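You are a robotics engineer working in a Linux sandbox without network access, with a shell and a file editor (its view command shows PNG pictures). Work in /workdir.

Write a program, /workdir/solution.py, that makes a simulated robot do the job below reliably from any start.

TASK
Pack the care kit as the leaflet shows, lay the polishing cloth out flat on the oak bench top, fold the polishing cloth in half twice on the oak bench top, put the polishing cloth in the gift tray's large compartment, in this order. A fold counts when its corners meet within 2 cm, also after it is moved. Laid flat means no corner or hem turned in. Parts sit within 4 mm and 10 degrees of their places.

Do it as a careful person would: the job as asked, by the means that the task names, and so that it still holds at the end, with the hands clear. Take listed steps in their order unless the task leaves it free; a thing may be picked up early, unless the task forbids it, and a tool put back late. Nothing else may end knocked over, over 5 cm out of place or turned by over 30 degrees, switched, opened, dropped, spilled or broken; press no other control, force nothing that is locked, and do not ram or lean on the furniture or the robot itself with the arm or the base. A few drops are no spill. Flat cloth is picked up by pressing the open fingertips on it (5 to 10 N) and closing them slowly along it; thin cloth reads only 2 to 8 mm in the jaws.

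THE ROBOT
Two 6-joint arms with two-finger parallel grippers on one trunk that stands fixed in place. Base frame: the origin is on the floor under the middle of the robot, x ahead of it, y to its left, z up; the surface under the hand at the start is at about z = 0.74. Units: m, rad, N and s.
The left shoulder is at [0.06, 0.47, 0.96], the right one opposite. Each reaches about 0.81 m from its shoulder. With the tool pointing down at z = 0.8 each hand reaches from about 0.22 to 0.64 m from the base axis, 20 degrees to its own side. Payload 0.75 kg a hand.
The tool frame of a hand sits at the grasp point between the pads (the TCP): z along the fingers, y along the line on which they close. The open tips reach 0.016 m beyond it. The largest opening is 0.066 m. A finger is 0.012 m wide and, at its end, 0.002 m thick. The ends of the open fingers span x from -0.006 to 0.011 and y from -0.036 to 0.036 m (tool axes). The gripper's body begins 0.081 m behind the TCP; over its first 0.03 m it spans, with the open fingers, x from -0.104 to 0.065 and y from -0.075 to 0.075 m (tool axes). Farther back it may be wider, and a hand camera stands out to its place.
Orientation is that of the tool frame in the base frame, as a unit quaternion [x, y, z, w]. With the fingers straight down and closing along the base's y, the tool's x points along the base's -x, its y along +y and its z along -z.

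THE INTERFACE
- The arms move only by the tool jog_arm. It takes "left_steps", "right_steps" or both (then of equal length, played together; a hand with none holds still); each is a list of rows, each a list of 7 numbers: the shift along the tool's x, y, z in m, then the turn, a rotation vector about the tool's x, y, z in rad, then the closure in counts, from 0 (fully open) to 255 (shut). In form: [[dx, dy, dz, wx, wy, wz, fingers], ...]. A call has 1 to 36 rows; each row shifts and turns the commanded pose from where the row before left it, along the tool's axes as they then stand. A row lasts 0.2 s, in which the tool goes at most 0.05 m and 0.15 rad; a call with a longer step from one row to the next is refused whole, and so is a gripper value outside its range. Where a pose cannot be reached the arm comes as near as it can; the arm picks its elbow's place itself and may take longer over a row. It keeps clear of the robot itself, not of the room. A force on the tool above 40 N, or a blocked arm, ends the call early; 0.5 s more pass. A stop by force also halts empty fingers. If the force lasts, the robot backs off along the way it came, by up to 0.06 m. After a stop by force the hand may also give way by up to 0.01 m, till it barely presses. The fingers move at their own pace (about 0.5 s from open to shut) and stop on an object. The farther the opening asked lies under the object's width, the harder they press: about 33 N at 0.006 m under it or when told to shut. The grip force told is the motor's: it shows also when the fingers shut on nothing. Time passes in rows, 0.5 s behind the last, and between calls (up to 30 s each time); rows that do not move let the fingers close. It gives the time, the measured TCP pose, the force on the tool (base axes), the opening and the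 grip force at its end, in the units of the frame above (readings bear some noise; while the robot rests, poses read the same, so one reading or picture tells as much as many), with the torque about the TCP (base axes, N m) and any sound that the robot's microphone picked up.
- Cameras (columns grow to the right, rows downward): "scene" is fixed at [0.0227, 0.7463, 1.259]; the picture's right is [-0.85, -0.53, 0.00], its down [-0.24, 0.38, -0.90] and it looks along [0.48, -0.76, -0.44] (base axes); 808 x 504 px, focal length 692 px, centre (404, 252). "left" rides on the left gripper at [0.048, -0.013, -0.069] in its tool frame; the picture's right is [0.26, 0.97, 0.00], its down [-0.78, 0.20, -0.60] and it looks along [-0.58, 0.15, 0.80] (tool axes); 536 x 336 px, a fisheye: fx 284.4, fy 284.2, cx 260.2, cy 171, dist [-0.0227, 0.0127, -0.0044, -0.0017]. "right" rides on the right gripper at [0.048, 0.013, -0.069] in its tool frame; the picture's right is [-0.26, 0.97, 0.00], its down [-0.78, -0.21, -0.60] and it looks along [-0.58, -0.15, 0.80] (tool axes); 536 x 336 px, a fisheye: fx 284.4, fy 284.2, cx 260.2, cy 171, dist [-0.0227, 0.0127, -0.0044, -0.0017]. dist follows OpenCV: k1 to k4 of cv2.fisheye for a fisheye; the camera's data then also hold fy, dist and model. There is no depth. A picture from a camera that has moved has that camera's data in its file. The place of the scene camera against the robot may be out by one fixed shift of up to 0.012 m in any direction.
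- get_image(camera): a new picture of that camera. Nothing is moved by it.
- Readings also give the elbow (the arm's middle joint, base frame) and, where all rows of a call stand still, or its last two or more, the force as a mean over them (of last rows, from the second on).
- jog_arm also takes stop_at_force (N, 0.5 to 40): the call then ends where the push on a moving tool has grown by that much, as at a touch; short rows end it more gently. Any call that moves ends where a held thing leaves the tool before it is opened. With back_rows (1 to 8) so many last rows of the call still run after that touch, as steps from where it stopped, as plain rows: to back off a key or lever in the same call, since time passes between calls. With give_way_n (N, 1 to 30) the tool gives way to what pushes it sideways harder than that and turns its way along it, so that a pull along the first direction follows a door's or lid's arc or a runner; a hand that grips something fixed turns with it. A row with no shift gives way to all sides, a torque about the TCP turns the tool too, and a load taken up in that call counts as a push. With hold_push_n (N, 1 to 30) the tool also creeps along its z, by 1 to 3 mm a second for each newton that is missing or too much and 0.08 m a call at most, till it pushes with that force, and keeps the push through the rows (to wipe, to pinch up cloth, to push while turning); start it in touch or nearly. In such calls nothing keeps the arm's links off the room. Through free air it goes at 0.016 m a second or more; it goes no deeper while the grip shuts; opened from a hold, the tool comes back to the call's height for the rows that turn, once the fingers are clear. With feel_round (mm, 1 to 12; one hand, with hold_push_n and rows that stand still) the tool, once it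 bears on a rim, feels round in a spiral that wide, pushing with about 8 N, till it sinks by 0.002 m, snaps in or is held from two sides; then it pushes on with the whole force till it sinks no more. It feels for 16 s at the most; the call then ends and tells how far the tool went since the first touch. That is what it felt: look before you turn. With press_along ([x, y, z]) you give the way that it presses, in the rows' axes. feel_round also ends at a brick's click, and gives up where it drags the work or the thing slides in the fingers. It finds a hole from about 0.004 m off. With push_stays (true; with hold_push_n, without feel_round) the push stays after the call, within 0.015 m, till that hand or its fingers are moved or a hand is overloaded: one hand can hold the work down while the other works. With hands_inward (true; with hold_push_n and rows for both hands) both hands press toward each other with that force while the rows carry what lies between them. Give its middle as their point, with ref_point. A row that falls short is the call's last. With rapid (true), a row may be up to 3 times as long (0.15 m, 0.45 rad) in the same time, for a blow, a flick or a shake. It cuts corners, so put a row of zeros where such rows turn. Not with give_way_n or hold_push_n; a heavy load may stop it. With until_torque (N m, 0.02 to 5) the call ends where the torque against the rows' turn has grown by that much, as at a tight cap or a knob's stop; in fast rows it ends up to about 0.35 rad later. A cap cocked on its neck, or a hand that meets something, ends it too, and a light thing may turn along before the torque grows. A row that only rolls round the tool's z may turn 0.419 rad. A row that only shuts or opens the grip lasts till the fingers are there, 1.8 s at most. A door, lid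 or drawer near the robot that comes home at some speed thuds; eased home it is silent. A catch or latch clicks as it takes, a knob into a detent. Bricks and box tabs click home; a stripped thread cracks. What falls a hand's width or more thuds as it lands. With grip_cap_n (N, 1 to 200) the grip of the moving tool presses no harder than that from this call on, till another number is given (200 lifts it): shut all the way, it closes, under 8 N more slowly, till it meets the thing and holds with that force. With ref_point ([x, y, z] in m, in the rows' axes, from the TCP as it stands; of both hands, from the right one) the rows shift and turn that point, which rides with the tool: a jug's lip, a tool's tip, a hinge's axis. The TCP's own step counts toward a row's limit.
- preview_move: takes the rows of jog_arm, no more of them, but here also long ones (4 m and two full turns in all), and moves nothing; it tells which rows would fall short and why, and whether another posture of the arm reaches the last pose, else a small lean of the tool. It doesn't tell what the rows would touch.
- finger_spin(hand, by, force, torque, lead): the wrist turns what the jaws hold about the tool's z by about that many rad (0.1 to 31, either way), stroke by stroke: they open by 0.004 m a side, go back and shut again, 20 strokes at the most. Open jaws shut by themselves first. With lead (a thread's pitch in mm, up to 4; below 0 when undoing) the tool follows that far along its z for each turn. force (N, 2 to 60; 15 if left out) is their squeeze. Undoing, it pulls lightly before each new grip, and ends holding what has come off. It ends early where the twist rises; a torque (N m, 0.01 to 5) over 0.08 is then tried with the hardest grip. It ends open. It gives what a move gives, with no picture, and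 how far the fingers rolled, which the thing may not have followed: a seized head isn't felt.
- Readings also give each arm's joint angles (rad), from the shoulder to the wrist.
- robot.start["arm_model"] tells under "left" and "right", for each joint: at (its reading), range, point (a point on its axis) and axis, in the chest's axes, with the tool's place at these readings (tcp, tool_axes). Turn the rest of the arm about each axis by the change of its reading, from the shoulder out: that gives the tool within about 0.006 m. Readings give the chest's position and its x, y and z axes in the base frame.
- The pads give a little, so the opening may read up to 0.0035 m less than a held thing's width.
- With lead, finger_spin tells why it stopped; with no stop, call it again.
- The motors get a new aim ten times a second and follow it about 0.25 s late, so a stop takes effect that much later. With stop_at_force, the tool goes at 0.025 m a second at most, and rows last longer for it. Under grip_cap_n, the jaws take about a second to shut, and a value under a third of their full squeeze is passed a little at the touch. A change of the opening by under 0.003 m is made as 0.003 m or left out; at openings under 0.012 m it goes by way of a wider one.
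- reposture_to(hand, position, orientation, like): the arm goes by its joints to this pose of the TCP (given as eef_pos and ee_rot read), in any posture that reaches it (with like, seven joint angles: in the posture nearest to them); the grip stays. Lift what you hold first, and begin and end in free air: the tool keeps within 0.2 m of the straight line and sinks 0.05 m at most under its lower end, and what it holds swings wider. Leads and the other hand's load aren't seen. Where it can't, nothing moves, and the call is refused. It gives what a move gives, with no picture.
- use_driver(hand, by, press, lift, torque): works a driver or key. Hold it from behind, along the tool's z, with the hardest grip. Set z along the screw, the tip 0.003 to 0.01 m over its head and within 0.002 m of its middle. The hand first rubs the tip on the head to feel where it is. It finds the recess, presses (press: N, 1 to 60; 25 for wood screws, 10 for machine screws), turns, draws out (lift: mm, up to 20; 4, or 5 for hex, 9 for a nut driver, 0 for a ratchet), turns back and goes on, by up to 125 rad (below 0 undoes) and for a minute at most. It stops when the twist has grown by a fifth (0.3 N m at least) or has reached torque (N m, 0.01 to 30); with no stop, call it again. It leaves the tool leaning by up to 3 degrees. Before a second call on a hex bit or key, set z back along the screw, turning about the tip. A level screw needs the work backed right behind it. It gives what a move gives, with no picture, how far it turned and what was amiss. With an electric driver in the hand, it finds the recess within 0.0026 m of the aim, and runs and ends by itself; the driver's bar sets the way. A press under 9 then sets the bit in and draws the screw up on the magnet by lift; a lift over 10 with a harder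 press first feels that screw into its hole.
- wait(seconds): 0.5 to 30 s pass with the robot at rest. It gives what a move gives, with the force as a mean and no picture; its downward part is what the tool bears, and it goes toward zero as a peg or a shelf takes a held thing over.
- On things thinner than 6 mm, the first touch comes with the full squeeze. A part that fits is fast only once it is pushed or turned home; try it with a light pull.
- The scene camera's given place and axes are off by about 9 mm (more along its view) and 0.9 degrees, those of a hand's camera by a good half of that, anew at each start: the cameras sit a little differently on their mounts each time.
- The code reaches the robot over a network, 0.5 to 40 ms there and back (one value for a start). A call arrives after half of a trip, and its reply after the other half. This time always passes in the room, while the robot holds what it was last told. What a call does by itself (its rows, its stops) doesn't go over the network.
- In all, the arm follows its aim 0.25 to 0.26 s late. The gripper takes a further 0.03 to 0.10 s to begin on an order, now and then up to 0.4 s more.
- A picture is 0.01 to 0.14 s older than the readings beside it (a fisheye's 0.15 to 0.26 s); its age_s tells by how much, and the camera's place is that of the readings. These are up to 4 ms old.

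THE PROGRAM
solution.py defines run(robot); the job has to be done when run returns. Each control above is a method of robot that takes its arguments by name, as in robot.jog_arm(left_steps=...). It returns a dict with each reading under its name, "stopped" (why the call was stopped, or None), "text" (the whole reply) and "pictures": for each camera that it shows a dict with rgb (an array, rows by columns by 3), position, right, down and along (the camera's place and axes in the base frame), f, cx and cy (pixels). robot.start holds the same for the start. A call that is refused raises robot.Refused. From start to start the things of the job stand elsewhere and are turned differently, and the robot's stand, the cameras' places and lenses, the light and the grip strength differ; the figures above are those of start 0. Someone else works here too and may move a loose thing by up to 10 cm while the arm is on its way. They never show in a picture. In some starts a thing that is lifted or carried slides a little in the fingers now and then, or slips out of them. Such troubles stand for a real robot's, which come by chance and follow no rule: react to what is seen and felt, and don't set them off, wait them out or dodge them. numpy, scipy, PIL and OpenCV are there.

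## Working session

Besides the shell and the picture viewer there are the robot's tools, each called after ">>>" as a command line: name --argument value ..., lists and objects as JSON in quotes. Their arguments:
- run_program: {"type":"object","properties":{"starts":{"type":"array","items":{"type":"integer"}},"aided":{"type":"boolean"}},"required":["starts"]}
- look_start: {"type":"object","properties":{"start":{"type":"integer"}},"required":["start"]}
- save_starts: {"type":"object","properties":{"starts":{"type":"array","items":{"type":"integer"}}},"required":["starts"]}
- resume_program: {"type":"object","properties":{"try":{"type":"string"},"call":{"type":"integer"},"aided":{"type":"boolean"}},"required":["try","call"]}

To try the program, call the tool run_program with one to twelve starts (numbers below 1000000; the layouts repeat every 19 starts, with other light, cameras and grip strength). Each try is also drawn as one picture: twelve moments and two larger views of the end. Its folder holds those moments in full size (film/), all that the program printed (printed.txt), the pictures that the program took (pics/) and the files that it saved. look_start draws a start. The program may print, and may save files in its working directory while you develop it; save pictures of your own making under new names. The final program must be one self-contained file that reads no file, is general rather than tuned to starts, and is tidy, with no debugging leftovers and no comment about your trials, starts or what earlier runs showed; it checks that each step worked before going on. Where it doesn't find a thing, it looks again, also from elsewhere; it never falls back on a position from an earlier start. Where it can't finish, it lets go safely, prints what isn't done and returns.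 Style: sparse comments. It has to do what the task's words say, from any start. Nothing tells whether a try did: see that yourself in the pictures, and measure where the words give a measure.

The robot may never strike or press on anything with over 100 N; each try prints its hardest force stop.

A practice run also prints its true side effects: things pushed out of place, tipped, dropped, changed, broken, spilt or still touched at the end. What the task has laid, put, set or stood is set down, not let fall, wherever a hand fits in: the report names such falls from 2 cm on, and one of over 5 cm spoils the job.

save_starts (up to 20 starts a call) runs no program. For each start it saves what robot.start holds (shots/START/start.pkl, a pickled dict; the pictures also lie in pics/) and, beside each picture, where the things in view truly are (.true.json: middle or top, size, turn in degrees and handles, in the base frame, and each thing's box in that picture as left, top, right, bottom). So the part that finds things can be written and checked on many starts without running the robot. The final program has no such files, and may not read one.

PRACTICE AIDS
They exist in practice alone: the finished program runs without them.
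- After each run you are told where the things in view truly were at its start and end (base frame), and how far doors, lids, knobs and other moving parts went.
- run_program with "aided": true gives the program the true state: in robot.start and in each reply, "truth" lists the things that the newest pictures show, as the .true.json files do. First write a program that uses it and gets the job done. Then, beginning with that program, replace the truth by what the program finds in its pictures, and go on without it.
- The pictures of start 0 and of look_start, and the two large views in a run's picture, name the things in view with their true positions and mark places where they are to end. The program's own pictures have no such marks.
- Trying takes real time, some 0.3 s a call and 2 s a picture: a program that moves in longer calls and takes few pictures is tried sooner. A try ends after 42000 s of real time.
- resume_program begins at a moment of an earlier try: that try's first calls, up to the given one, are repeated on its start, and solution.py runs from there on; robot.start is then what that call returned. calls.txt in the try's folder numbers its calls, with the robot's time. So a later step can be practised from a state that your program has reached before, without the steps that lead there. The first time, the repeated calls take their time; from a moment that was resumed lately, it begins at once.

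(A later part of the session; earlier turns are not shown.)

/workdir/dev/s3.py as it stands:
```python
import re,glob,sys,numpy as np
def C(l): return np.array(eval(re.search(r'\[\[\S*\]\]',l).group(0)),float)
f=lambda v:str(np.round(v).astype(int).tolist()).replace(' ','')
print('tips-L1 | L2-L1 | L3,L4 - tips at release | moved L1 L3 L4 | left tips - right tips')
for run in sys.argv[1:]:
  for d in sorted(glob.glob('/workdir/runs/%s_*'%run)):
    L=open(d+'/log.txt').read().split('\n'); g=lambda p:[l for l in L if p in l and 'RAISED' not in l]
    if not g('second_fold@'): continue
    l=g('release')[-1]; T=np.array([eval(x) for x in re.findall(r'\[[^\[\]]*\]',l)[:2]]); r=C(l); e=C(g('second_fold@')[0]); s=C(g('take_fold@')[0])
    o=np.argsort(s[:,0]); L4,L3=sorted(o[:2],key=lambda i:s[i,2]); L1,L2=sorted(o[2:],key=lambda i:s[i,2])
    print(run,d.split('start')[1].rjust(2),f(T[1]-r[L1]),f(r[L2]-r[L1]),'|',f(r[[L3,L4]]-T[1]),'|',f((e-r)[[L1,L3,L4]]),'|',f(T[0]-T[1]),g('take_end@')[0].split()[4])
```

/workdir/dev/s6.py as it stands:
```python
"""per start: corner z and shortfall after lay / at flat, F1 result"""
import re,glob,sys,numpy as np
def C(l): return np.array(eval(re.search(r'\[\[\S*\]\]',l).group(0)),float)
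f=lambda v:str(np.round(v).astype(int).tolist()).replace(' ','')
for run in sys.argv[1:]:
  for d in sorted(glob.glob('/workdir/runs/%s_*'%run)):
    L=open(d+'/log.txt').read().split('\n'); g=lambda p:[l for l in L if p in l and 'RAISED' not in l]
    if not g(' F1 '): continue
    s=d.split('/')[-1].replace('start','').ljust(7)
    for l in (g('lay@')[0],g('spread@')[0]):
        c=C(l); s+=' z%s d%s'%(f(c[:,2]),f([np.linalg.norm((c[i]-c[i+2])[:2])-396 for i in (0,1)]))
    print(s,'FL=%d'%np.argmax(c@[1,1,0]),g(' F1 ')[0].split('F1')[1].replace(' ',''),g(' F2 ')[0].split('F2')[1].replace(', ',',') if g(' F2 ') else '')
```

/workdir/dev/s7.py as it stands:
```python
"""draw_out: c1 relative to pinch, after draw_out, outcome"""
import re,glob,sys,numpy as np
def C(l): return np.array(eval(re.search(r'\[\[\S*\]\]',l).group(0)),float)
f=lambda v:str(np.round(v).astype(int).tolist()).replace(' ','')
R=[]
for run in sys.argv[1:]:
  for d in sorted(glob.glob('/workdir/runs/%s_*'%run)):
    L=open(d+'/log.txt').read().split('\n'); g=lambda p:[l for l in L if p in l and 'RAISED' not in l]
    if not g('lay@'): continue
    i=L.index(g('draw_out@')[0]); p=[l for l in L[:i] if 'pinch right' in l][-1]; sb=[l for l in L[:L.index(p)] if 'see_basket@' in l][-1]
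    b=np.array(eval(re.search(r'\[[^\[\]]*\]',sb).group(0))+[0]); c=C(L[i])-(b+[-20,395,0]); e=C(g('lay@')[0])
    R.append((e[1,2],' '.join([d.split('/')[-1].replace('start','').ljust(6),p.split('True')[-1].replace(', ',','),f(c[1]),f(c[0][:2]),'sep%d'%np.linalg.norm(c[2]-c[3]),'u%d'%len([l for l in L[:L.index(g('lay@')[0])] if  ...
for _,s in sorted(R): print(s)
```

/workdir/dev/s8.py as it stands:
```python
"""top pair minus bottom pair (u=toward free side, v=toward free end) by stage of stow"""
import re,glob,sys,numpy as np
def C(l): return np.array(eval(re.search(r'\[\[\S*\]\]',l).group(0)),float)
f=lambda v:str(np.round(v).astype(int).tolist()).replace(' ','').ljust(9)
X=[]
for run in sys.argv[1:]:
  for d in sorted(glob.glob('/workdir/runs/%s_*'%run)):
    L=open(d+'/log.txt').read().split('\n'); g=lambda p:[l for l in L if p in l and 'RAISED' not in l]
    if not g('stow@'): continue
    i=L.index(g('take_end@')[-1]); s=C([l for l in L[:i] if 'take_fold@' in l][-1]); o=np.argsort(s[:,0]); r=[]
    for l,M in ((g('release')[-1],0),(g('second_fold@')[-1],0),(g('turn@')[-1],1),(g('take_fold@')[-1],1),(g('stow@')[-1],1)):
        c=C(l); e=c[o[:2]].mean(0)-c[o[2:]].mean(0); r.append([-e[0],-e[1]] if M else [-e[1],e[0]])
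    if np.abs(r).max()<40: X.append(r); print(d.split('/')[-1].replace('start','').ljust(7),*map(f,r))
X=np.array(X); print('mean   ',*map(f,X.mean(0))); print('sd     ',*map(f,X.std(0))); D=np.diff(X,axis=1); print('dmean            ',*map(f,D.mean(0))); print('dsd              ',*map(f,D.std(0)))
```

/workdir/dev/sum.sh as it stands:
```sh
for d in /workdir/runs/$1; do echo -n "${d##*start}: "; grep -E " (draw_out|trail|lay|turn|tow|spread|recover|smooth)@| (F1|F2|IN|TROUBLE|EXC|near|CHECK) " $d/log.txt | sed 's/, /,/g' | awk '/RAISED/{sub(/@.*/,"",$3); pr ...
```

>>> run_program --starts '[0,1,3,4,5,6,8,12,13,14,16,17]' --aided true

```text
start 0: the program ran to its end; ended at 523 s after 270 calls; force stops 0; side effects: care basket was pushed out of place; picture: runs/109_start0/film.png
truly, at the start (base frame, m): silver dip jar middle [0.445, 0.251, 0.772], turned 136.0 degrees; gem wash bottle middle [0.594, 0.18, 0.755], turned -173.0 degrees; rouge stick middle [0.316, 0.266, 0.78], turned 77.0 degrees; polish stick middle [0.387, 0.24, 0.78], turned 2.0 degrees; buffing block middle [0.367, 0.295, 0.771], turned 167.0 degrees; polishing cloth middle [0.572, -0.428, 0.759], its own corners [[0.676, -0.353, 0.781], [0.496, -0.334, 0.745], [0.464, -0.491, 0.745], [0.646, -0.5, 0.747]], 40% lying open; oak bench top top [0.645, 0.085, 0.74], turned -90.0 degrees; gift tray's large compartment top [0.396, 0.085, 0.745], turned -90.0 degrees; care goods board middle [0.44, 0.265, 0.744], turned -90.0 degrees; gift tray middle [0.43, 0.085, 0.753], turned -90.0 degrees; care kit leaflet middle [0.77, 0.198, 0.873], turned -87.0 degrees
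truly, at the end (base frame, m): silver dip jar middle [0.445, 0.251, 0.772], turned 136.0 degrees; gem wash bottle middle [0.594, 0.18, 0.755], turned -173.0 degrees; rouge stick middle [0.316, 0.266, 0.78], turned 77.0 degrees; polish stick middle [0.387, 0.24, 0.78], turned 2.0 degrees; buffing block middle [0.367, 0.295, 0.771], turned 167.0 degrees; polishing cloth middle [0.404, 0.082, 0.75], its own corners [[0.35, 0.001, 0.746], [0.343, 0.013, 0.758], [0.344, 0.017, 0.755], [0.359, 0.002, 0.749]], 26% lying open; oak bench top top [0.645, 0.085, 0.74], turned -90.0 degrees; gift tray's large compartment top [0.401, 0.094, 0.745], turned -92.0 degrees; gift tray middle [0.436, 0.093, 0.753], turned -92.0 degrees; care goods board middle [0.44, 0.265, 0.744], turned -90.0 degrees; care kit leaflet middle [0.77, 0.198, 0.873], turned -87.0 degrees

start 1: the program ran to its end; ended at 469 s after 235 calls; force stops 0; side effects: care basket was pushed out of place; picture: runs/109_start1/film.png
truly, at the start (base frame, m): silver dip jar middle [0.44, 0.313, 0.769], turned 39.0 degrees; gem wash bottle middle [0.545, 0.292, 0.786], turned 25.0 degrees; rouge stick middle [0.502, 0.267, 0.78], turned -91.0 degrees; polish stick middle [0.381, 0.28, 0.78], turned 82.0 degrees; buffing block middle [0.295, 0.286, 0.771], turned -71.0 degrees; polishing cloth middle [0.577, -0.387, 0.759], its own corners [[0.698, -0.346, 0.781], [0.531, -0.275, 0.745], [0.455, -0.415, 0.745], [0.626, -0.478, 0.747]], 41% lying open; oak bench top top [0.645, 0.085, 0.74], turned -90.0 degrees; gift tray's large compartment top [0.396, 0.085, 0.745], turned -90.0 degrees; gift tray middle [0.43, 0.085, 0.753], turned -90.0 degrees; care goods board middle [0.435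, 0.267, 0.744], turned -91.0 degrees; small basket middle [0.574, -0.384, 0.77], turned -119.0 degrees
truly, at the end (base frame, m): silver dip jar middle [0.44, 0.313, 0.769], turned 39.0 degrees; gem wash bottle middle [0.545, 0.292, 0.786], turned 25.0 degrees; rouge stick middle [0.502, 0.267, 0.78], turned -91.0 degrees; polish stick middle [0.381, 0.28, 0.78], turned 82.0 degrees; buffing block middle [0.295, 0.286, 0.771], turned -71.0 degrees; polishing cloth middle [0.402, 0.084, 0.751], its own corners [[0.335, 0.024, 0.746], [0.345, 0.01, 0.749], [0.344, 0.022, 0.749], [0.342, 0.023, 0.749]], 26% lying open; oak bench top top [0.645, 0.085, 0.74], turned -90.0 degrees; gift tray's large compartment top [0.396, 0.085, 0.745], turned -90.0 degrees; gift tray middle [0.43, 0.085, 0.753], turned -90.0 degrees; care goods board middle [0.435, 0.267, 0.744], turned -91.0 degrees; care kit leaflet middle [0.764, 0.177, 0.873], turned -80.0 degrees

start 3: the program ran to its end; ended at 484 s after 248 calls; force stops 0; side effects: care basket was pushed out of place; picture: runs/109_start3/film.png
truly, at the start (base frame, m): silver dip jar middle [0.446, 0.293, 0.772], turned 47.0 degrees; gem wash bottle middle [0.625, 0.213, 0.778], turned 59.0 degrees; rouge stick middle [0.556, 0.27, 0.78], turned -42.0 degrees; polish stick middle [0.342, 0.206, 0.77], turned -174.0 degrees; buffing block middle [0.355, 0.333, 0.751], turned 110.0 degrees; polishing cloth middle [0.482, -0.459, 0.759], its own corners [[0.591, -0.393, 0.781], [0.413, -0.36, 0.745], [0.369, -0.514, 0.745], [0.55, -0.537, 0.747]], 40% lying open; oak bench top top [0.645, 0.085, 0.74], turned -90.0 degrees; gift tray's large compartment top [0.396, 0.085, 0.745], turned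 -90.0 degrees; gift tray middle [0.43, 0.085, 0.753], turned -90.0 degrees; small basket middle [0.479, -0.457, 0.77], turned -106.0 degrees; teal t-shirt middle [0.627, 0.63, 0.766], its own corners (two of the hem, then the upper outer ends) [[0.604, 0.685, 0.746], [0.651, 0.66, 0.742], [0.593, 0.621, 0.741], [0.773, 0.632, 0.747]], the middle of its top edge [0.665, 0.591, 0.742], 20% lying open
truly, at the end (base frame, m): silver dip jar middle [0.446, 0.293, 0.772], turned 47.0 degrees; gem wash bottle middle [0.625, 0.213, 0.778], turned 59.0 degrees; rouge stick middle [0.556, 0.27, 0.78], turned -42.0 degrees; polish stick middle [0.342, 0.206, 0.77], turned -174.0 degrees; buffing block middle [0.355, 0.333, 0.751], turned 110.0 degrees; polishing cloth middle [0.412, -0.199, 0.742], its own corners [[0.559, -0.338, 0.741], [0.491, -0.118, 0.741], [0.279, -0.07, 0.752], [0.285, -0.34, 0.746]], 97% lying open; oak bench top top [0.645, 0.085, 0.74], turned -90.0 degrees; gift tray's large compartment top [0.396, 0.085, 0.745], turned -90.0 degrees; gift tray middle [0.43, 0.085, 0.753], turned -90.0 degrees; care kit leaflet middle [0.779, 0.037, 0.873], turned -91.0 degrees; care goods board middle [0.44, 0.265, 0.744], turned -90.0 degrees; teal t-shirt middle [0.627, 0.63, 0.766], its own corners (two of the hem, then the upper outer ends) [[0.604, 0.685, 0.746], [0.651, 0.66, 0.742], [0.593, 0.621, 0.741], [0.773, 0.632, 0.747]], the middle of its top edge [0.665, 0.591, 0.742], 20% lying open; small basket middle [0.717, -0.479, 0.77], turned -90.0 degrees

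start 4: the program ran to its end; ended at 445 s after 223 calls; force stops 0; side effects: care basket was pushed out of place; picture: runs/109_start4/film.png
truly, at the start (base frame, m): silver dip jar middle [0.443, 0.265, 0.772], turned -90.0 degrees; gem wash bottle middle [0.636, 0.238, 0.755], turned 85.0 degrees; rouge stick middle [0.386, 0.287, 0.78], turned -91.0 degrees; polish stick middle [0.538, 0.344, 0.75], turned -180.0 degrees; buffing block middle [0.326, 0.265, 0.771], turned -90.0 degrees; polishing cloth middle [0.523, -0.386, 0.759], its own corners [[0.632, -0.319, 0.781], [0.454, -0.287, 0.745], [0.411, -0.441, 0.745], [0.592, -0.463, 0.747]], 40% lying open; oak bench top top [0.645, 0.085, 0.74], turned -90.0 degrees; gift tray's large compartment top [0.396, 0.085, 0.745], turned -90.0 degrees; gift tray middle [0.43, 0.085, 0.753], turned -90.0 degrees; care goods board middle [0.44, 0.265, 0.744], turned -90.0 degrees; small basket middle [0.52, -0.384, 0.77], turned -106.0 degrees
truly, at the end (base frame, m): silver dip jar middle [0.443, 0.265, 0.772], turned -90.0 degrees; gem wash bottle middle [0.636, 0.238, 0.755], turned 85.0 degrees; rouge stick middle [0.386, 0.287, 0.78], turned -91.0 degrees; polish stick middle [0.538, 0.344, 0.75], turned -180.0 degrees; buffing block middle [0.326, 0.265, 0.771], turned -90.0 degrees; polishing cloth middle [0.4, 0.095, 0.75], its own corners [[0.331, 0.035, 0.746], [0.347, 0.027, 0.766], [0.343, 0.013, 0.749], [0.338, 0.035, 0.748]], 28% lying open; oak bench top top [0.645, 0.085, 0.74], turned -90.0 degrees; gift tray's large compartment top [0.396, 0.085, 0.745], turned -90.0 degrees; gift tray middle [0.43, 0.085, 0.753], turned -90.0 degrees; care goods board middle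 [0.44, 0.265, 0.744], turned -90.0 degrees; care kit leaflet middle [0.778, 0.16, 0.873], turned -102.0 degrees

start 5: the program ran to its end; ended at 488 s after 243 calls; force stops 1, the hardest at 47 N; side effects: care basket was pushed out of place; picture: runs/109_start5/film.png
truly, at the start (base frame, m): silver dip jar middle [0.326, 0.266, 0.772], turned 96.0 degrees; gem wash bottle middle [0.583, 0.298, 0.786], turned 19.0 degrees; rouge stick middle [0.394, 0.249, 0.78], turned 176.0 degrees; polish stick middle [0.406, 0.348, 0.75], turned 2.0 degrees; buffing block middle [0.524, 0.285, 0.771], turned 37.0 degrees; polishing cloth middle [0.583, -0.443, 0.759], its own corners [[0.709, -0.42, 0.781], [0.555, -0.325, 0.745], [0.458, -0.453, 0.745], [0.619, -0.54, 0.747]], 41% lying open; oak bench top top [0.645, 0.085, 0.74], turned -90.0 degrees; gift tray's large compartment top [0.396, 0.085, 0.745], turned -90.0 degrees; care goods board middle [0.453, 0.269, 0.744], turned -88.0 degrees; gift tray middle [0.43, 0.085, 0.753], turned -90.0 degrees; care kit leaflet middle [0.785, 0.101, 0.873], turned -94.0 degrees
truly, at the end (base frame, m): silver dip jar middle [0.326, 0.266, 0.772], turned 96.0 degrees; gem wash bottle middle [0.583, 0.298, 0.786], turned 19.0 degrees; rouge stick middle [0.394, 0.249, 0.78], turned 176.0 degrees; polish stick middle [0.406, 0.348, 0.75], turned 2.0 degrees; buffing block middle [0.524, 0.285, 0.771], turned 37.0 degrees; polishing cloth middle [0.476, -0.231, 0.742], its own corners [[0.618, -0.37, 0.741], [0.619, -0.105, 0.741], [0.343, -0.093, 0.741], [0.341, -0.369, 0.745]], 97% lying open; oak bench top top [0.645, 0.085, 0.74], turned -90.0 degrees; gift tray's large compartment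 top [0.396, 0.085, 0.745], turned -90.0 degrees; small basket middle [0.722, -0.484, 0.77], turned -90.0 degrees; gift tray middle [0.43, 0.085, 0.753], turned -90.0 degrees; care goods board middle [0.453, 0.269, 0.744], turned -88.0 degrees; care kit leaflet middle [0.785, 0.101, 0.873], turned -94.0 degrees; teal t-shirt middle [0.627, 0.63, 0.766], its own corners (two of the hem, then the upper outer ends) [[0.604, 0.685, 0.746], [0.651, 0.66, 0.742], [0.593, 0.621, 0.741], [0.773, 0.632, 0.747]], the middle of its top edge [0.665, 0.591, 0.742], 20% lying open

start 6: the program ran to its end; ended at 514 s after 263 calls; force stops 0; side effects: care basket was pushed out of place; picture: runs/109_start6/film.png
truly, at the start (base frame, m): silver dip jar middle [0.398, 0.268, 0.772], turned -91.0 degrees; gem wash bottle middle [0.582, 0.235, 0.757], turned -102.0 degrees; rouge stick middle [0.452, 0.318, 0.772], turned 114.0 degrees; polish stick middle [0.323, 0.208, 0.768], turned 129.0 degrees; buffing block middle [0.283, 0.32, 0.768], turned -52.0 degrees; polishing cloth middle [0.525, -0.379, 0.759], its own corners [[0.608, -0.282, 0.781], [0.429, -0.306, 0.745], [0.435, -0.466, 0.745], [0.614, -0.431, 0.747]], 40% lying open; oak bench top top [0.595, 0.085, 0.74], turned -90.0 degrees; gift tray's large compartment top [0.346, 0.085, 0.745], turned -90.0 degrees; gift tray middle [0.38, 0.085, 0.753], turned -90.0 degrees; care goods board middle [0.394, 0.268, 0.744], turned -91.0 degrees; care kit leaflet middle [0.736, 0.131, 0.873], turned -79.0 degrees; small basket middle [0.522, -0.378, 0.77], turned -88.0 degrees
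truly, at the end (base frame, m): silver dip jar middle [0.398, 0.268, 0.772], turned -91.0 degrees; gem wash bottle middle [0.582, 0.234, 0.757], turned -102.0 degrees; rouge stick middle [0.452, 0.318, 0.772], turned 114.0 degrees; polish stick middle [0.323, 0.208, 0.768], turned 129.0 degrees; buffing block middle [0.283, 0.32, 0.768], turned -52.0 degrees; polishing cloth middle [0.352, 0.08, 0.75], its own corners [[0.298, 0.004, 0.747], [0.283, 0.014, 0.75], [0.29, 0.007, 0.748], [0.305, 0.008, 0.748]], 28% lying open; oak bench top top [0.595, 0.085, 0.74], turned -90.0 degrees; gift tray's large compartment top [0.346, 0.085, 0.745], turned -90.0 degrees; gift tray middle [0.38, 0.085, 0.753], turned -90.0 degrees; care goods board middle [0.394, 0.268, 0.744], turned -91.0 degrees; care kit leaflet middle [0.736, 0.131, 0.873], turned -79.0 degrees

start 8: the program ran to its end; ended at 515 s after 258 calls; force stops 0; side effects: care basket was pushed out of place; picture: runs/109_start8/film.png
truly, at the start (base frame, m): silver dip jar middle [0.456, 0.273, 0.772], turned -86.0 degrees; gem wash bottle middle [0.516, 0.283, 0.786], turned 179.0 degrees; rouge stick middle [0.637, 0.207, 0.75], turned -170.0 degrees; polish stick middle [0.403, 0.286, 0.78], turned 180.0 degrees; buffing block middle [0.294, 0.279, 0.769], turned -131.0 degrees; polishing cloth middle [0.633, -0.456, 0.759], its own corners [[0.699, -0.346, 0.781], [0.526, -0.401, 0.745], [0.559, -0.557, 0.745], [0.73, -0.493, 0.747]], 40% lying open; oak bench top top [0.645, 0.085, 0.74], turned -90.0 degrees; gift tray's large compartment top [0.395, 0.085, 0.745], turned -90.0 degrees; teal t-shirt middle [0.627, 0.63, 0.766], its own corners (two of the hem,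 then the upper outer ends) [[0.604, 0.685, 0.746], [0.651, 0.66, 0.742], [0.593, 0.621, 0.741], [0.773, 0.632, 0.747]], the middle of its top edge [0.665, 0.591, 0.742], 20% lying open; gift tray middle [0.43, 0.085, 0.753], turned -90.0 degrees
truly, at the end (base frame, m): silver dip jar middle [0.456, 0.273, 0.772], turned -86.0 degrees; gem wash bottle middle [0.516, 0.283, 0.786], turned 179.0 degrees; rouge stick middle [0.637, 0.207, 0.75], turned -170.0 degrees; polish stick middle [0.403, 0.286, 0.78], turned 180.0 degrees; buffing block middle [0.294, 0.279, 0.769], turned -131.0 degrees; polishing cloth middle [0.404, 0.084, 0.749], its own corners [[0.343, 0.006, 0.746], [0.351, 0.013, 0.757], [0.354, 0.008, 0.752], [0.352, 0.007, 0.746]], 26% lying open; oak bench top top [0.645, 0.085, 0.74], turned -90.0 degrees; gift tray's large compartment top [0.395, 0.085, 0.745], turned -90.0 degrees; gift tray middle [0.43, 0.085, 0.753], turned -90.0 degrees; care goods board middle [0.453, 0.272, 0.744], turned -86.0 degrees; care kit leaflet middle [0.79, 0.037, 0.873], turned -80.0 degrees

start 12: the program ran to its end; ended at 524 s after 261 calls; force stops 0; side effects: care basket was pushed out of place; picture: runs/109_start12/film.png
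truly, at the start (base frame, m): silver dip jar middle [0.455, 0.251, 0.772], turned -118.0 degrees; gem wash bottle middle [0.636, 0.231, 0.755], turned -93.0 degrees; rouge stick middle [0.391, 0.206, 0.769], turned 108.0 degrees; polish stick middle [0.277, 0.283, 0.772], turned 47.0 degrees; buffing block middle [0.34, 0.315, 0.768], turned -17.0 degrees; polishing cloth middle [0.513, -0.402, 0.759], its own corners [[0.621, -0.333, 0.781], [0.442, -0.305, 0.745], [0.402, -0.459, 0.745], [0.583, -0.478, 0.747]], 41% lying open; oak bench top top [0.645, 0.085, 0.74], turned -90.0 degrees; gift tray's large compartment top [0.396, 0.085, 0.745], turned -90.0 degrees; care goods board middle [0.44, 0.265, 0.744], turned -90.0 degrees; gift tray middle [0.43, 0.085, 0.753], turned -90.0 degrees; small basket middle [0.51, -0.4, 0.77], turned -105.0 degrees
truly, at the end (base frame, m): silver dip jar middle [0.455, 0.251, 0.772], turned -118.0 degrees; gem wash bottle middle [0.636, 0.231, 0.755], turned -93.0 degrees; rouge stick middle [0.391, 0.211, 0.773], turned 105.0 degrees; polish stick middle [0.277, 0.283, 0.772], turned 47.0 degrees; buffing block middle [0.34, 0.316, 0.768], turned -17.0 degrees; polishing cloth middle [0.495, -0.235, 0.742], its own corners [[0.355, -0.375, 0.749], [0.626, -0.374, 0.753], [0.629, -0.096, 0.741], [0.36, -0.113, 0.757]], 98% lying open; oak bench top top [0.645, 0.085, 0.74], turned -90.0 degrees; gift tray's large compartment top [0.399, 0.094, 0.745], turned -91.0 degrees; gift tray middle [0.434, 0.093, 0.753], turned -91.0 degrees; care goods board middle [0.44, 0.265, 0.744], turned -90.0 degrees

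start 13: the program ran to its end; ended at 499 s after 251 calls; force stops 0; side effects: care basket was pushed out of place; picture: runs/109_start13/film.png
truly, at the start (base frame, m): silver dip jar middle [0.489, 0.235, 0.772], turned 81.0 degrees; gem wash bottle middle [0.398, 0.267, 0.786], turned -148.0 degrees; rouge stick middle [0.336, 0.341, 0.75], turned 180.0 degrees; polish stick middle [0.285, 0.35, 0.75], turned 6.0 degrees; buffing block middle [0.326, 0.265, 0.771], turned -90.0 degrees; polishing cloth middle [0.705, -0.418, 0.759], its own corners [[0.786, -0.319, 0.781], [0.607, -0.347, 0.745], [0.616, -0.507, 0.745], [0.795, -0.469, 0.747]], 40% lying open; oak bench top top [0.645, 0.085, 0.74], turned -90.0 degrees; gift tray's large compartment top [0.396, 0.085, 0.745], turned -90.0 degrees; gift tray middle [0.43, 0.085, 0.753], turned -90.0 degrees; care goods board middle [0.44, 0.265, 0.744], turned -90.0 degrees
truly, at the end (base frame, m): silver dip jar middle [0.489, 0.235, 0.772], turned 81.0 degrees; gem wash bottle middle [0.398, 0.267, 0.786], turned -148.0 degrees; rouge stick middle [0.336, 0.341, 0.75], turned 180.0 degrees; polish stick middle [0.285, 0.35, 0.75], turned 6.0 degrees; buffing block middle [0.326, 0.265, 0.771], turned -90.0 degrees; polishing cloth middle [0.407, 0.095, 0.75], its own corners [[0.335, 0.039, 0.746], [0.349, 0.02, 0.761], [0.351, 0.013, 0.747], [0.342, 0.041, 0.75]], 28% lying open; oak bench top top [0.645, 0.085, 0.74], turned -90.0 degrees; gift tray's large compartment top [0.395, 0.085, 0.745], turned -90.0 degrees; gift tray middle [0.43, 0.085, 0.753], turned -90.0 degrees; care goods board middle [0.44, 0.265, 0.744], turned -90.0 degrees; care kit leaflet middle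 [0.751, 0.112, 0.873], turned -101.0 degrees; teal t-shirt middle [0.627, 0.63, 0.766], its own corners (two of the hem, then the upper outer ends) [[0.604, 0.685, 0.746], [0.651, 0.66, 0.742], [0.593, 0.621, 0.741], [0.773, 0.632, 0.747]], the middle of its top edge [0.665, 0.591, 0.742], 20% lying open

start 14: the program ran to its end; ended at 495 s after 249 calls; force stops 0; side effects: care basket was pushed out of place; picture: runs/109_start14/film.png
truly, at the start (base frame, m): silver dip jar middle [0.396, 0.267, 0.772], turned -87.0 degrees; gem wash bottle middle [0.567, 0.206, 0.755], turned 38.0 degrees; rouge stick middle [0.412, 0.22, 0.772], turned -92.0 degrees; polish stick middle [0.295, 0.251, 0.78], turned 23.0 degrees; buffing block middle [0.489, 0.278, 0.771], turned -87.0 degrees; polishing cloth middle [0.67, -0.454, 0.759], its own corners [[0.745, -0.351, 0.781], [0.568, -0.389, 0.745], [0.587, -0.548, 0.745], [0.763, -0.5, 0.747]], 39% lying open; oak bench top top [0.595, 0.085, 0.74], turned -90.0 degrees; gift tray's large compartment top [0.346, 0.085, 0.745], turned -90.0 degrees; care goods board middle [0.393, 0.267, 0.744], turned -87.0 degrees; gift tray middle [0.38, 0.085, 0.753], turned -90.0 degrees; care kit leaflet middle [0.716, 0.157, 0.873], turned -87.0 degrees
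truly, at the end (base frame, m): silver dip jar middle [0.396, 0.267, 0.772], turned -87.0 degrees; gem wash bottle middle [0.567, 0.206, 0.755], turned 38.0 degrees; rouge stick middle [0.412, 0.22, 0.772], turned -92.0 degrees; polish stick middle [0.295, 0.251, 0.78], turned 23.0 degrees; buffing block middle [0.489, 0.278, 0.771], turned -87.0 degrees; polishing cloth middle [0.355, 0.08, 0.751], its own corners [[0.303, 0.001, 0.746], [0.294, 0.008, 0.75], [0.298, 0.004, 0.747], [0.309, 0.007, 0.748]], 26% lying open; oak bench top top [0.595, 0.085, 0.74], turned -90.0 degrees; gift tray's large compartment top [0.349, 0.097, 0.745], turned -92.0 degrees; gift tray middle [0.384, 0.096, 0.753], turned -92.0 degrees; care goods board middle [0.393, 0.267, 0.744], turned -87.0 degrees; care kit leaflet middle [0.716, 0.157, 0.873], turned -87.0 degrees

start 16: the program ran to its end; ended at 539 s after 269 calls; force stops 0; side effects: care basket was pushed out of place; picture: runs/109_start16/film.png
truly, at the start (base frame, m): silver dip jar middle [0.446, 0.282, 0.772], turned -124.0 degrees; gem wash bottle middle [0.578, 0.291, 0.786], turned -110.0 degrees; rouge stick middle [0.343, 0.338, 0.75], turned 179.0 degrees; polish stick middle [0.526, 0.342, 0.75], turned 180.0 degrees; buffing block middle [0.306, 0.265, 0.771], turned 180.0 degrees; polishing cloth middle [0.532, -0.412, 0.759], its own corners [[0.575, -0.292, 0.781], [0.416, -0.378, 0.745], [0.477, -0.525, 0.745], [0.633, -0.431, 0.747]], 40% lying open; oak bench top top [0.645, 0.085, 0.74], turned -90.0 degrees; gift tray's large compartment top [0.396, 0.085, 0.745], turned -90.0 degrees; gift tray middle [0.43, 0.085, 0.753], turned -90.0 degrees; care goods board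 middle [0.444, 0.26, 0.744], turned -90.0 degrees; small basket middle [0.528, -0.413, 0.77], turned -67.0 degrees; care kit leaflet middle [0.76, -0.011, 0.873], turned -91.0 degrees
truly, at the end (base frame, m): silver dip jar middle [0.446, 0.282, 0.772], turned -124.0 degrees; gem wash bottle middle [0.578, 0.291, 0.786], turned -110.0 degrees; rouge stick middle [0.343, 0.338, 0.75], turned 179.0 degrees; polish stick middle [0.526, 0.342, 0.75], turned 180.0 degrees; buffing block middle [0.306, 0.265, 0.771], turned 180.0 degrees; polishing cloth middle [0.4, 0.091, 0.751], its own corners [[0.334, 0.025, 0.746], [0.354, 0.012, 0.76], [0.349, 0.015, 0.749], [0.34, 0.027, 0.748]], 26% lying open; oak bench top top [0.645, 0.085, 0.74], turned -90.0 degrees; gift tray's large compartment top [0.396, 0.089, 0.745], turned -91.0 degrees; gift tray middle [0.43, 0.089, 0.753], turned -91.0 degrees; care goods board middle [0.444, 0.26, 0.744], turned -90.0 degrees; care kit leaflet middle [0.76, -0.011, 0.873], turned -91.0 degrees

start 17: the program ran to its end; ended at 516 s after 269 calls; force stops 0; side effects: care basket was pushed out of place; picture: runs/109_start17/film.png
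truly, at the start (base frame, m): silver dip jar middle [0.481, 0.285, 0.772], turned -170.0 degrees; gem wash bottle middle [0.542, 0.253, 0.786], turned 158.0 degrees; rouge stick middle [0.394, 0.254, 0.78], turned 77.0 degrees; polish stick middle [0.351, 0.206, 0.77], turned -150.0 degrees; buffing block middle [0.337, 0.291, 0.771], turned -96.0 degrees; polishing cloth middle [0.512, -0.339, 0.759], its own corners [[0.617, -0.265, 0.781], [0.437, -0.245, 0.745], [0.404, -0.401, 0.745], [0.586, -0.412, 0.747]], 40% lying open; oak bench top top [0.645, 0.085, 0.74], turned -90.0 degrees; gift tray's large compartment top [0.396, 0.085, 0.745], turned -90.0 degrees; care goods board middle [0.44, 0.265, 0.744], turned -90.0 degrees; gift tray middle [0.43, 0.085, 0.753], turned -90.0 degrees; small basket middle [0.509, -0.337, 0.77], turned -102.0 degrees
truly, at the end (base frame, m): silver dip jar middle [0.481, 0.285, 0.772], turned -170.0 degrees; gem wash bottle middle [0.542, 0.253, 0.786], turned 158.0 degrees; rouge stick middle [0.394, 0.254, 0.78], turned 77.0 degrees; polish stick middle [0.352, 0.206, 0.77], turned -149.0 degrees; buffing block middle [0.337, 0.291, 0.771], turned -96.0 degrees; polishing cloth middle [0.407, 0.09, 0.75], its own corners [[0.347, 0.017, 0.746], [0.361, 0.023, 0.769], [0.352, 0.011, 0.751], [0.36, 0.019, 0.747]], 25% lying open; oak bench top top [0.645, 0.085, 0.74], turned -90.0 degrees; gift tray's large compartment top [0.396, 0.085, 0.745], turned -90.0 degrees; gift tray middle [0.43, 0.085, 0.753], turned -90.0 degrees; care goods board middle [0.44, 0.265, 0.744], turned -90.0 degrees; care kit leaflet middle [0.79, 0.068, 0.873], turned -78.0 degrees
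```

```bash
cd /workdir/dev; sh sum.sh '109_*'; python3 s3.py 109; python3 s4.py 109; python3 s6.py 109; python3 s7.py 109; python3 s8.py 109
```

```text
0: draw_out36 u38 u37 u38 u37 w99 lay99 smooth00 w99 FLAT.99(164,t310) {190  F1 [[-1,-6,-9],[-10,1,-8]]} u51 {231  F2 [[1,7,1],[-9,-2,11],[-6,-4,14]] 13 18} u27 {249  near right tray 3} {258  IN [[9,1,4],[-3,14,14],[-6,12,16]] 19 22} {260  near right tray 3} {261  near right tray 3} {270  IN [[9,1,3],[-6,16,9],[-7,12,12]] 21 22} 
1: draw_out37 u40 w00 lay00 smooth00 w00 FLAT.00(131,t252) {157  F1 [[-7,-5,-5],[-9,4,-3]]} u51 {198  F2 [[4,8,5],[3,13,18],[7,17,23]] 18 29} u26 {223  IN [[8,-1,4],[10,-1,15],[13,-12,17]] 18 25} {235  IN [[10,-14,3],[9,-2,3],[7,-1,3]] 17 17} 
12: draw_out35 trail47 u47 u48 recover47 recover41 trail33 trail32 trail43 u55 w98 lay98 smooth98 smooth98 smooth98 !spread {261  EXC SystemError('time') [('run',47),('spread',2093),('see',7)]} 
13: draw_out37 u38 u38 w97 lay97 smooth00 smooth00 w00 FLAT.00(145,t280) {171  F1 [[0,-7,-12],[-8,0,-12]]} u51 {212  F2 [[22,21,3],[-1,8,8],[21,18,22]] 30 35} u25 {239  IN [[16,-25,2],[7,2,5],[15,-18,17]] 30 30} {251  IN [[16,-26,1],[7,2,4],[14,-19,15]] 31 31} 
14: draw_out38 u36 u37 w99 lay99 smooth99 smooth00 w00 FLAT.00(145,t281) {169  F1 [[6,-4,-6],[-3,0,-5]]} u50 {210  F2 [[-3,6,2],[-5,-2,12],[1,0,13]] 8 13} u25 {237  IN [[7,5,4],[-5,3,6],[-9,7,10]] 16 17} {239  near right tray 3} {240  near right tray 3} {249  IN [[-5,3,1],[6,6,2],[-9,7,4]] 15 15} 
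16: draw_out37 u38 u37 w97 lay97 smooth98 smooth99 w00 u00 FLAT.00(165,t322) {189  F1 [[-3,-2,-7],[-9,4,-2]]} u52 {230  F2 [[3,6,5],[17,17,12],[19,23,21]] 30 36} u26 {257  IN [[6,1,4],[15,-8,11],[23,-11,21]] 25 33} {259  near right tray 3} {260  near right tray 3} {269  IN [[6,2,2],[15,-10,3],[20,-13,14]] 24 28} 
17: draw_out37 u37 u35 u36 w99 lay99 smooth99 smooth00 w00 FLAT.00(165,t303) {191  F1 [[-3,-9,0],[4,18,-14]]} u51 {232  F2 [[6,9,0],[13,5,14],[4,19,31]] 19 37} u25 {257  IN [[13,3,1],[6,-4,11],[18,9,30]] 20 36} {259  near right tray 3} {260  near right tray 3} {269  IN [[13,2,1],[5,-6,5],[14,6,23]] 15 28} 
3: draw_out35 u35 u35 w97 lay97 smooth97 smooth98 smooth98 w98 w98 smooth98 recover79 w96 w97 smooth97 smooth97 !spread {248  EXC SystemError('time') [('run',47),('spread',2093),('see',7)]} 
4: draw_out38 u37 w98 lay98 w98 FLAT.98(117,t226) {143  F1 [[-3,-3,-5],[6,19,-3]]} u50 {184  F2 [[2,6,2],[14,11,8],[10,19,22]] 21 31} u27 {211  IN [[7,0,2],[12,-21,4],[19,-4,23]] 24 30} {213  near right tray 3} {214  near right tray 3} {223  IN [[7,0,2],[12,-22,3],[16,-8,20]] 25 27} 
5: draw_out40 u41 u42 w00 lay00 w00 FLAT.00(129,t257) {155  F1 [[-6,-6,-5],[-6,5,-5]]} u51 {178  TROUBLE stopped in row 5 (right hand): the force on the tool passed it} recover50 u50 u50 w97 lay97 !spread {243  EXC SystemError('time') [('run',47),('spread',2093),('see',7)]} 
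6: draw_out41 u42 u42 u42 w98 lay98 smooth00 smooth00 w00 FLAT.00(155,t301) {181  F1 [[8,-1,-4],[-2,2,-3]]} u51 {222  F2 [[-3,7,2],[-3,-1,12],[-5,-3,19]] 10 20} u26 {249  IN [[7,4,1],[-13,11,9],[-7,5,10]] 21 23} {263  IN [[-8,3,1],[7,4,1],[-15,10,3]] 23 23} 
8: draw_out38 u39 u38 u38 w00 lay00 smooth00 w99 FLAT.99(154,t310) {178  F1 [[1,-5,-2],[-6,3,-5]]} u51 {219  F2 [[3,9,1],[8,10,7],[8,12,11]] 14 18} u25 {246  IN [[9,1,0],[11,1,6],[9,8,11]] 12 16} {258  IN [[9,1,0],[11,2,6],[8,7,11]] 11 15} 
tips-L1 | L2-L1 | L3,L4 - tips at release | moved L1 L3 L4 | left tips - right tips
109  0 [-24,29,12] [2,8,3] | [[15,-29,3],[17,-29,11]] | [[4,-12,0],[4,-14,-4],[5,-16,-9]] | [6,97,8] w2.2/2.5
109  1 [-22,30,12] [4,7,2] | [[10,-31,2],[15,-28,12]] | [[2,-4,0],[17,10,4],[16,11,-1]] | [6,98,7] w2.4/2.4
109 13 [-24,28,12] [-2,8,2] | [[23,-26,10],[13,-33,16]] | [[-5,-6,0],[18,13,-19],[27,17,-6]] | [10,98,8] w2.3/2.3
109 14 [-20,30,12] [-3,6,2] | [[14,-30,4],[7,-35,7]] | [[-2,-1,0],[5,-1,-3],[6,2,-7]] | [12,96,9] w2.1/2.5
109 16 [-18,36,13] [2,6,6] | [[9,-32,6],[9,-28,17]] | [[0,-1,0],[26,12,-7],[28,14,-9]] | [7,93,7] w2.4/2.6
109 17 [-19,31,12] [5,11,0] | [[10,-31,9],[12,-29,18]] | [[1,-11,0],[23,-6,-7],[12,6,1]] | [4,97,8] w2.2/2.5
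109  4 [-16,36,13] [1,6,4] | [[6,-31,4],[1,-23,12]] | [[1,2,0],[25,8,-9],[26,8,-3]] | [7,94,5] w2.3/2.5
109  6 [-23,29,13] [-4,6,2] | [[16,-27,7],[13,-29,11]] | [[-1,-11,0],[3,-14,-8],[4,-14,-5]] | [10,101,6] w2.3/2.3
109  8 [-19,31,13] [3,9,1] | [[17,-32,1],[14,-31,14]] | [[1,3,0],[11,14,-7],[14,15,-16]] | [5,95,6] w2.2/2.5
per hand (L,R): touch-mid, asym after pinch (far-near), loop, tilt deg, width | at release, final
109_0   3  -1  36 -101   2   0  -1 |  -5   4  47 -102   3   6   6 | dx -6
109_1   5  -2  34 -102   2  -3  -4 |   1   5  47 -102   2   5   5 | dx -8
109_13   1  -9  33 -101   2   0   0 |  -7   7  44 -101   2   5   7 | dx -4
109_14   3  -1  34 -91   2   1   0 |   2  -4  45 -103   2   4   4 | dx 2
109_16   4  -8  32 -103   3  -2  -4 |  -3  13  51 -103   2   2   2 | dx -6
109_17   3  -4  32 -103   2 -19 -18 |  -7  13  48 -103   2   8   9 | dx 0
109_4   7  -3  32 -102   2 -19 -19 |   1   6  45 -101   2   4   3 | dx 2
109_5   2   5  34 -101   2  -5  -5 |  -9   8  47 -101   2   7   6 | dx -6
109_6   5  -5  29 -91   2  -2  -2 |  -1   1  48 -103   2   1   1 | dx 3
109_8   1  -0  34 -90   2  -2  -3 |  -6   7  44 -102   2   4   5 | dx -2
[-0.73  0.56  0.72 -0.06 -0.17  0.99  1.  ] [4.5 6.2 7.1 4.  0.2 7.1 7.2]
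109_0   z[1,1,16,8] d[-12,-11] z[1,1,9,8] d[-4,-10] FL=1 [[-1,-6,-9],[-10,1,-8]]  [[1,7,1],[-9,-2,11],[-6,-4,14]] 13 18
109_1   z[1,1,1,5] d[-3,-12] z[1,1,1,5] d[-2,-11] FL=1 [[-7,-5,-5],[-9,4,-3]]  [[4,8,5],[3,13,18],[7,17,23]] 18 29
109_13  z[12,27,11,10] d[-10,-41] z[12,19,7,9] d[-6,-23] FL=1 [[0,-7,-12],[-8,0,-12]]  [[22,21,3],[-1,8,8],[21,18,22]] 30 35
109_14  z[1,1,6,6] d[-6,-17] z[1,1,5,5] d[-4,-12] FL=1 [[6,-4,-6],[-3,0,-5]]  [[-3,6,2],[-5,-2,12],[1,0,13]] 8 13
109_16  z[1,19,1,9] d[-8,-65] z[1,20,1,9] d[-5,-23] FL=1 [[-3,-2,-7],[-9,4,-2]]  [[3,6,5],[17,17,12],[19,23,21]] 30 36
109_17  z[1,17,6,1] d[-5,-42] z[1,19,2,1] d[-2,-27] FL=1 [[-3,-9,0],[4,18,-14]]  [[6,9,0],[13,5,14],[4,19,31]] 19 37
109_4   z[10,7,2,6] d[-6,-15] z[11,7,1,4] d[-5,-15] FL=1 [[-3,-3,-5],[6,19,-3]]  [[2,6,2],[14,11,8],[10,19,22]] 21 31
109_5   z[1,3,6,6] d[-5,-11] z[1,3,5,5] d[-3,-11] FL=1 [[-6,-6,-5],[-6,5,-5]] 
109_6   z[2,2,2,4] d[-7,-17] z[3,2,1,4] d[-3,-13] FL=1 [[8,-1,-4],[-2,2,-3]]  [[-3,7,2],[-3,-1,12],[-5,-3,19]] 10 20
109_8   z[1,2,1,1] d[-6,-15] z[1,2,2,1] d[-1,-14] FL=1 [[1,-5,-2],[-6,3,-5]]  [[3,9,1],[8,10,7],[8,12,11]] 14 18
109_0   4.0 [-70,27,-26] [22,-45,1] [15,-113] sep97 u4 -> [1,1] [-12,-11]
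109_1   3.2 [-68,25,-24] [32,-40,1] [22,-116] sep128 u1 -> [1,1] [-3,-12]
109_14  8.6 [-74,26,-21] [11,-58,1] [22,-131] sep93 u2 -> [1,1] [-6,-17]
109_3   4.0 [-67,27,-20] [26,-42,1] [31,-108] sep100 u2 -> [1,1] [-11,-86]
109_6   3.5 [-74,21,-25] [3,-42,1] [-4,-128] sep119 u3 -> [2,2] [-7,-17]
109_8   4.0 [-68,30,-20] [24,-40,1] [-11,-127] sep108 u3 -> [1,2] [-6,-15]
109_5   2.5 [-51,18,-18] [-48,-33,3] [27,-113] sep154 u2 -> [1,3] [-5,-11]
109_4   3.8 [-71,22,-23] [-28,-20,3] [0,-132] sep121 u1 -> [10,7] [-6,-15]
109_12  3.4 [-73,24,-26] [-32,-65,1] [-13,-117] sep77 u3 -> [13,8] [-11,-37]
109_17  4.0 [-69,27,-22] [4,-23,1] [-2,-131] sep105 u3 -> [1,17] [-5,-42]
109_16  3.1 [-72,25,-25] [-18,-25,1] [-18,-111] sep125 u2 -> [1,19] [-8,-65]
109_13  3.5 [-65,29,-21] [6,-37,1] [17,-126] sep106 u2 -> [12,27] [-10,-41]
109_0   [4,-9]    [6,-8]    [8,-8]    [8,-9]    [9,-12]  
109_1   [3,-12]   [-11,3]   [-12,8]   [-12,8]   [-8,6]   
109_13  [6,-5]    [-16,22]  [-16,18]  [-16,16]  [-12,22] 
109_14  [6,-8]    [4,0]     [4,2]     [5,-1]    [10,-2]  
109_16  [-3,-10]  [-17,16]  [-20,8]   [-21,4]   [-16,10] 
109_17  [4,-10]   [-8,6]    [-8,0]    [-7,-2]   [-6,-1]  
109_4   [-6,-13]  [-12,11]  [-12,11]  [-13,8]   [-12,12] 
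109_6   [2,-6]    [6,-2]    [6,0]     [7,-2]    [14,-6]  
109_8   [5,-5]    [-6,6]    [-6,6]    [-6,4]    [-6,-4]  
mean    [2,-9]    [-6,6]    [-6,5]    [-6,3]    [-3,3]   
sd      [4,3]     [9,9]     [10,7]    [10,7]    [10,10]  
dmean             [-8,15]   [-1,-1]   [0,-2]    [3,0]    
dsd               [8,9]     [1,4]     [1,1]     [2,4]    
```

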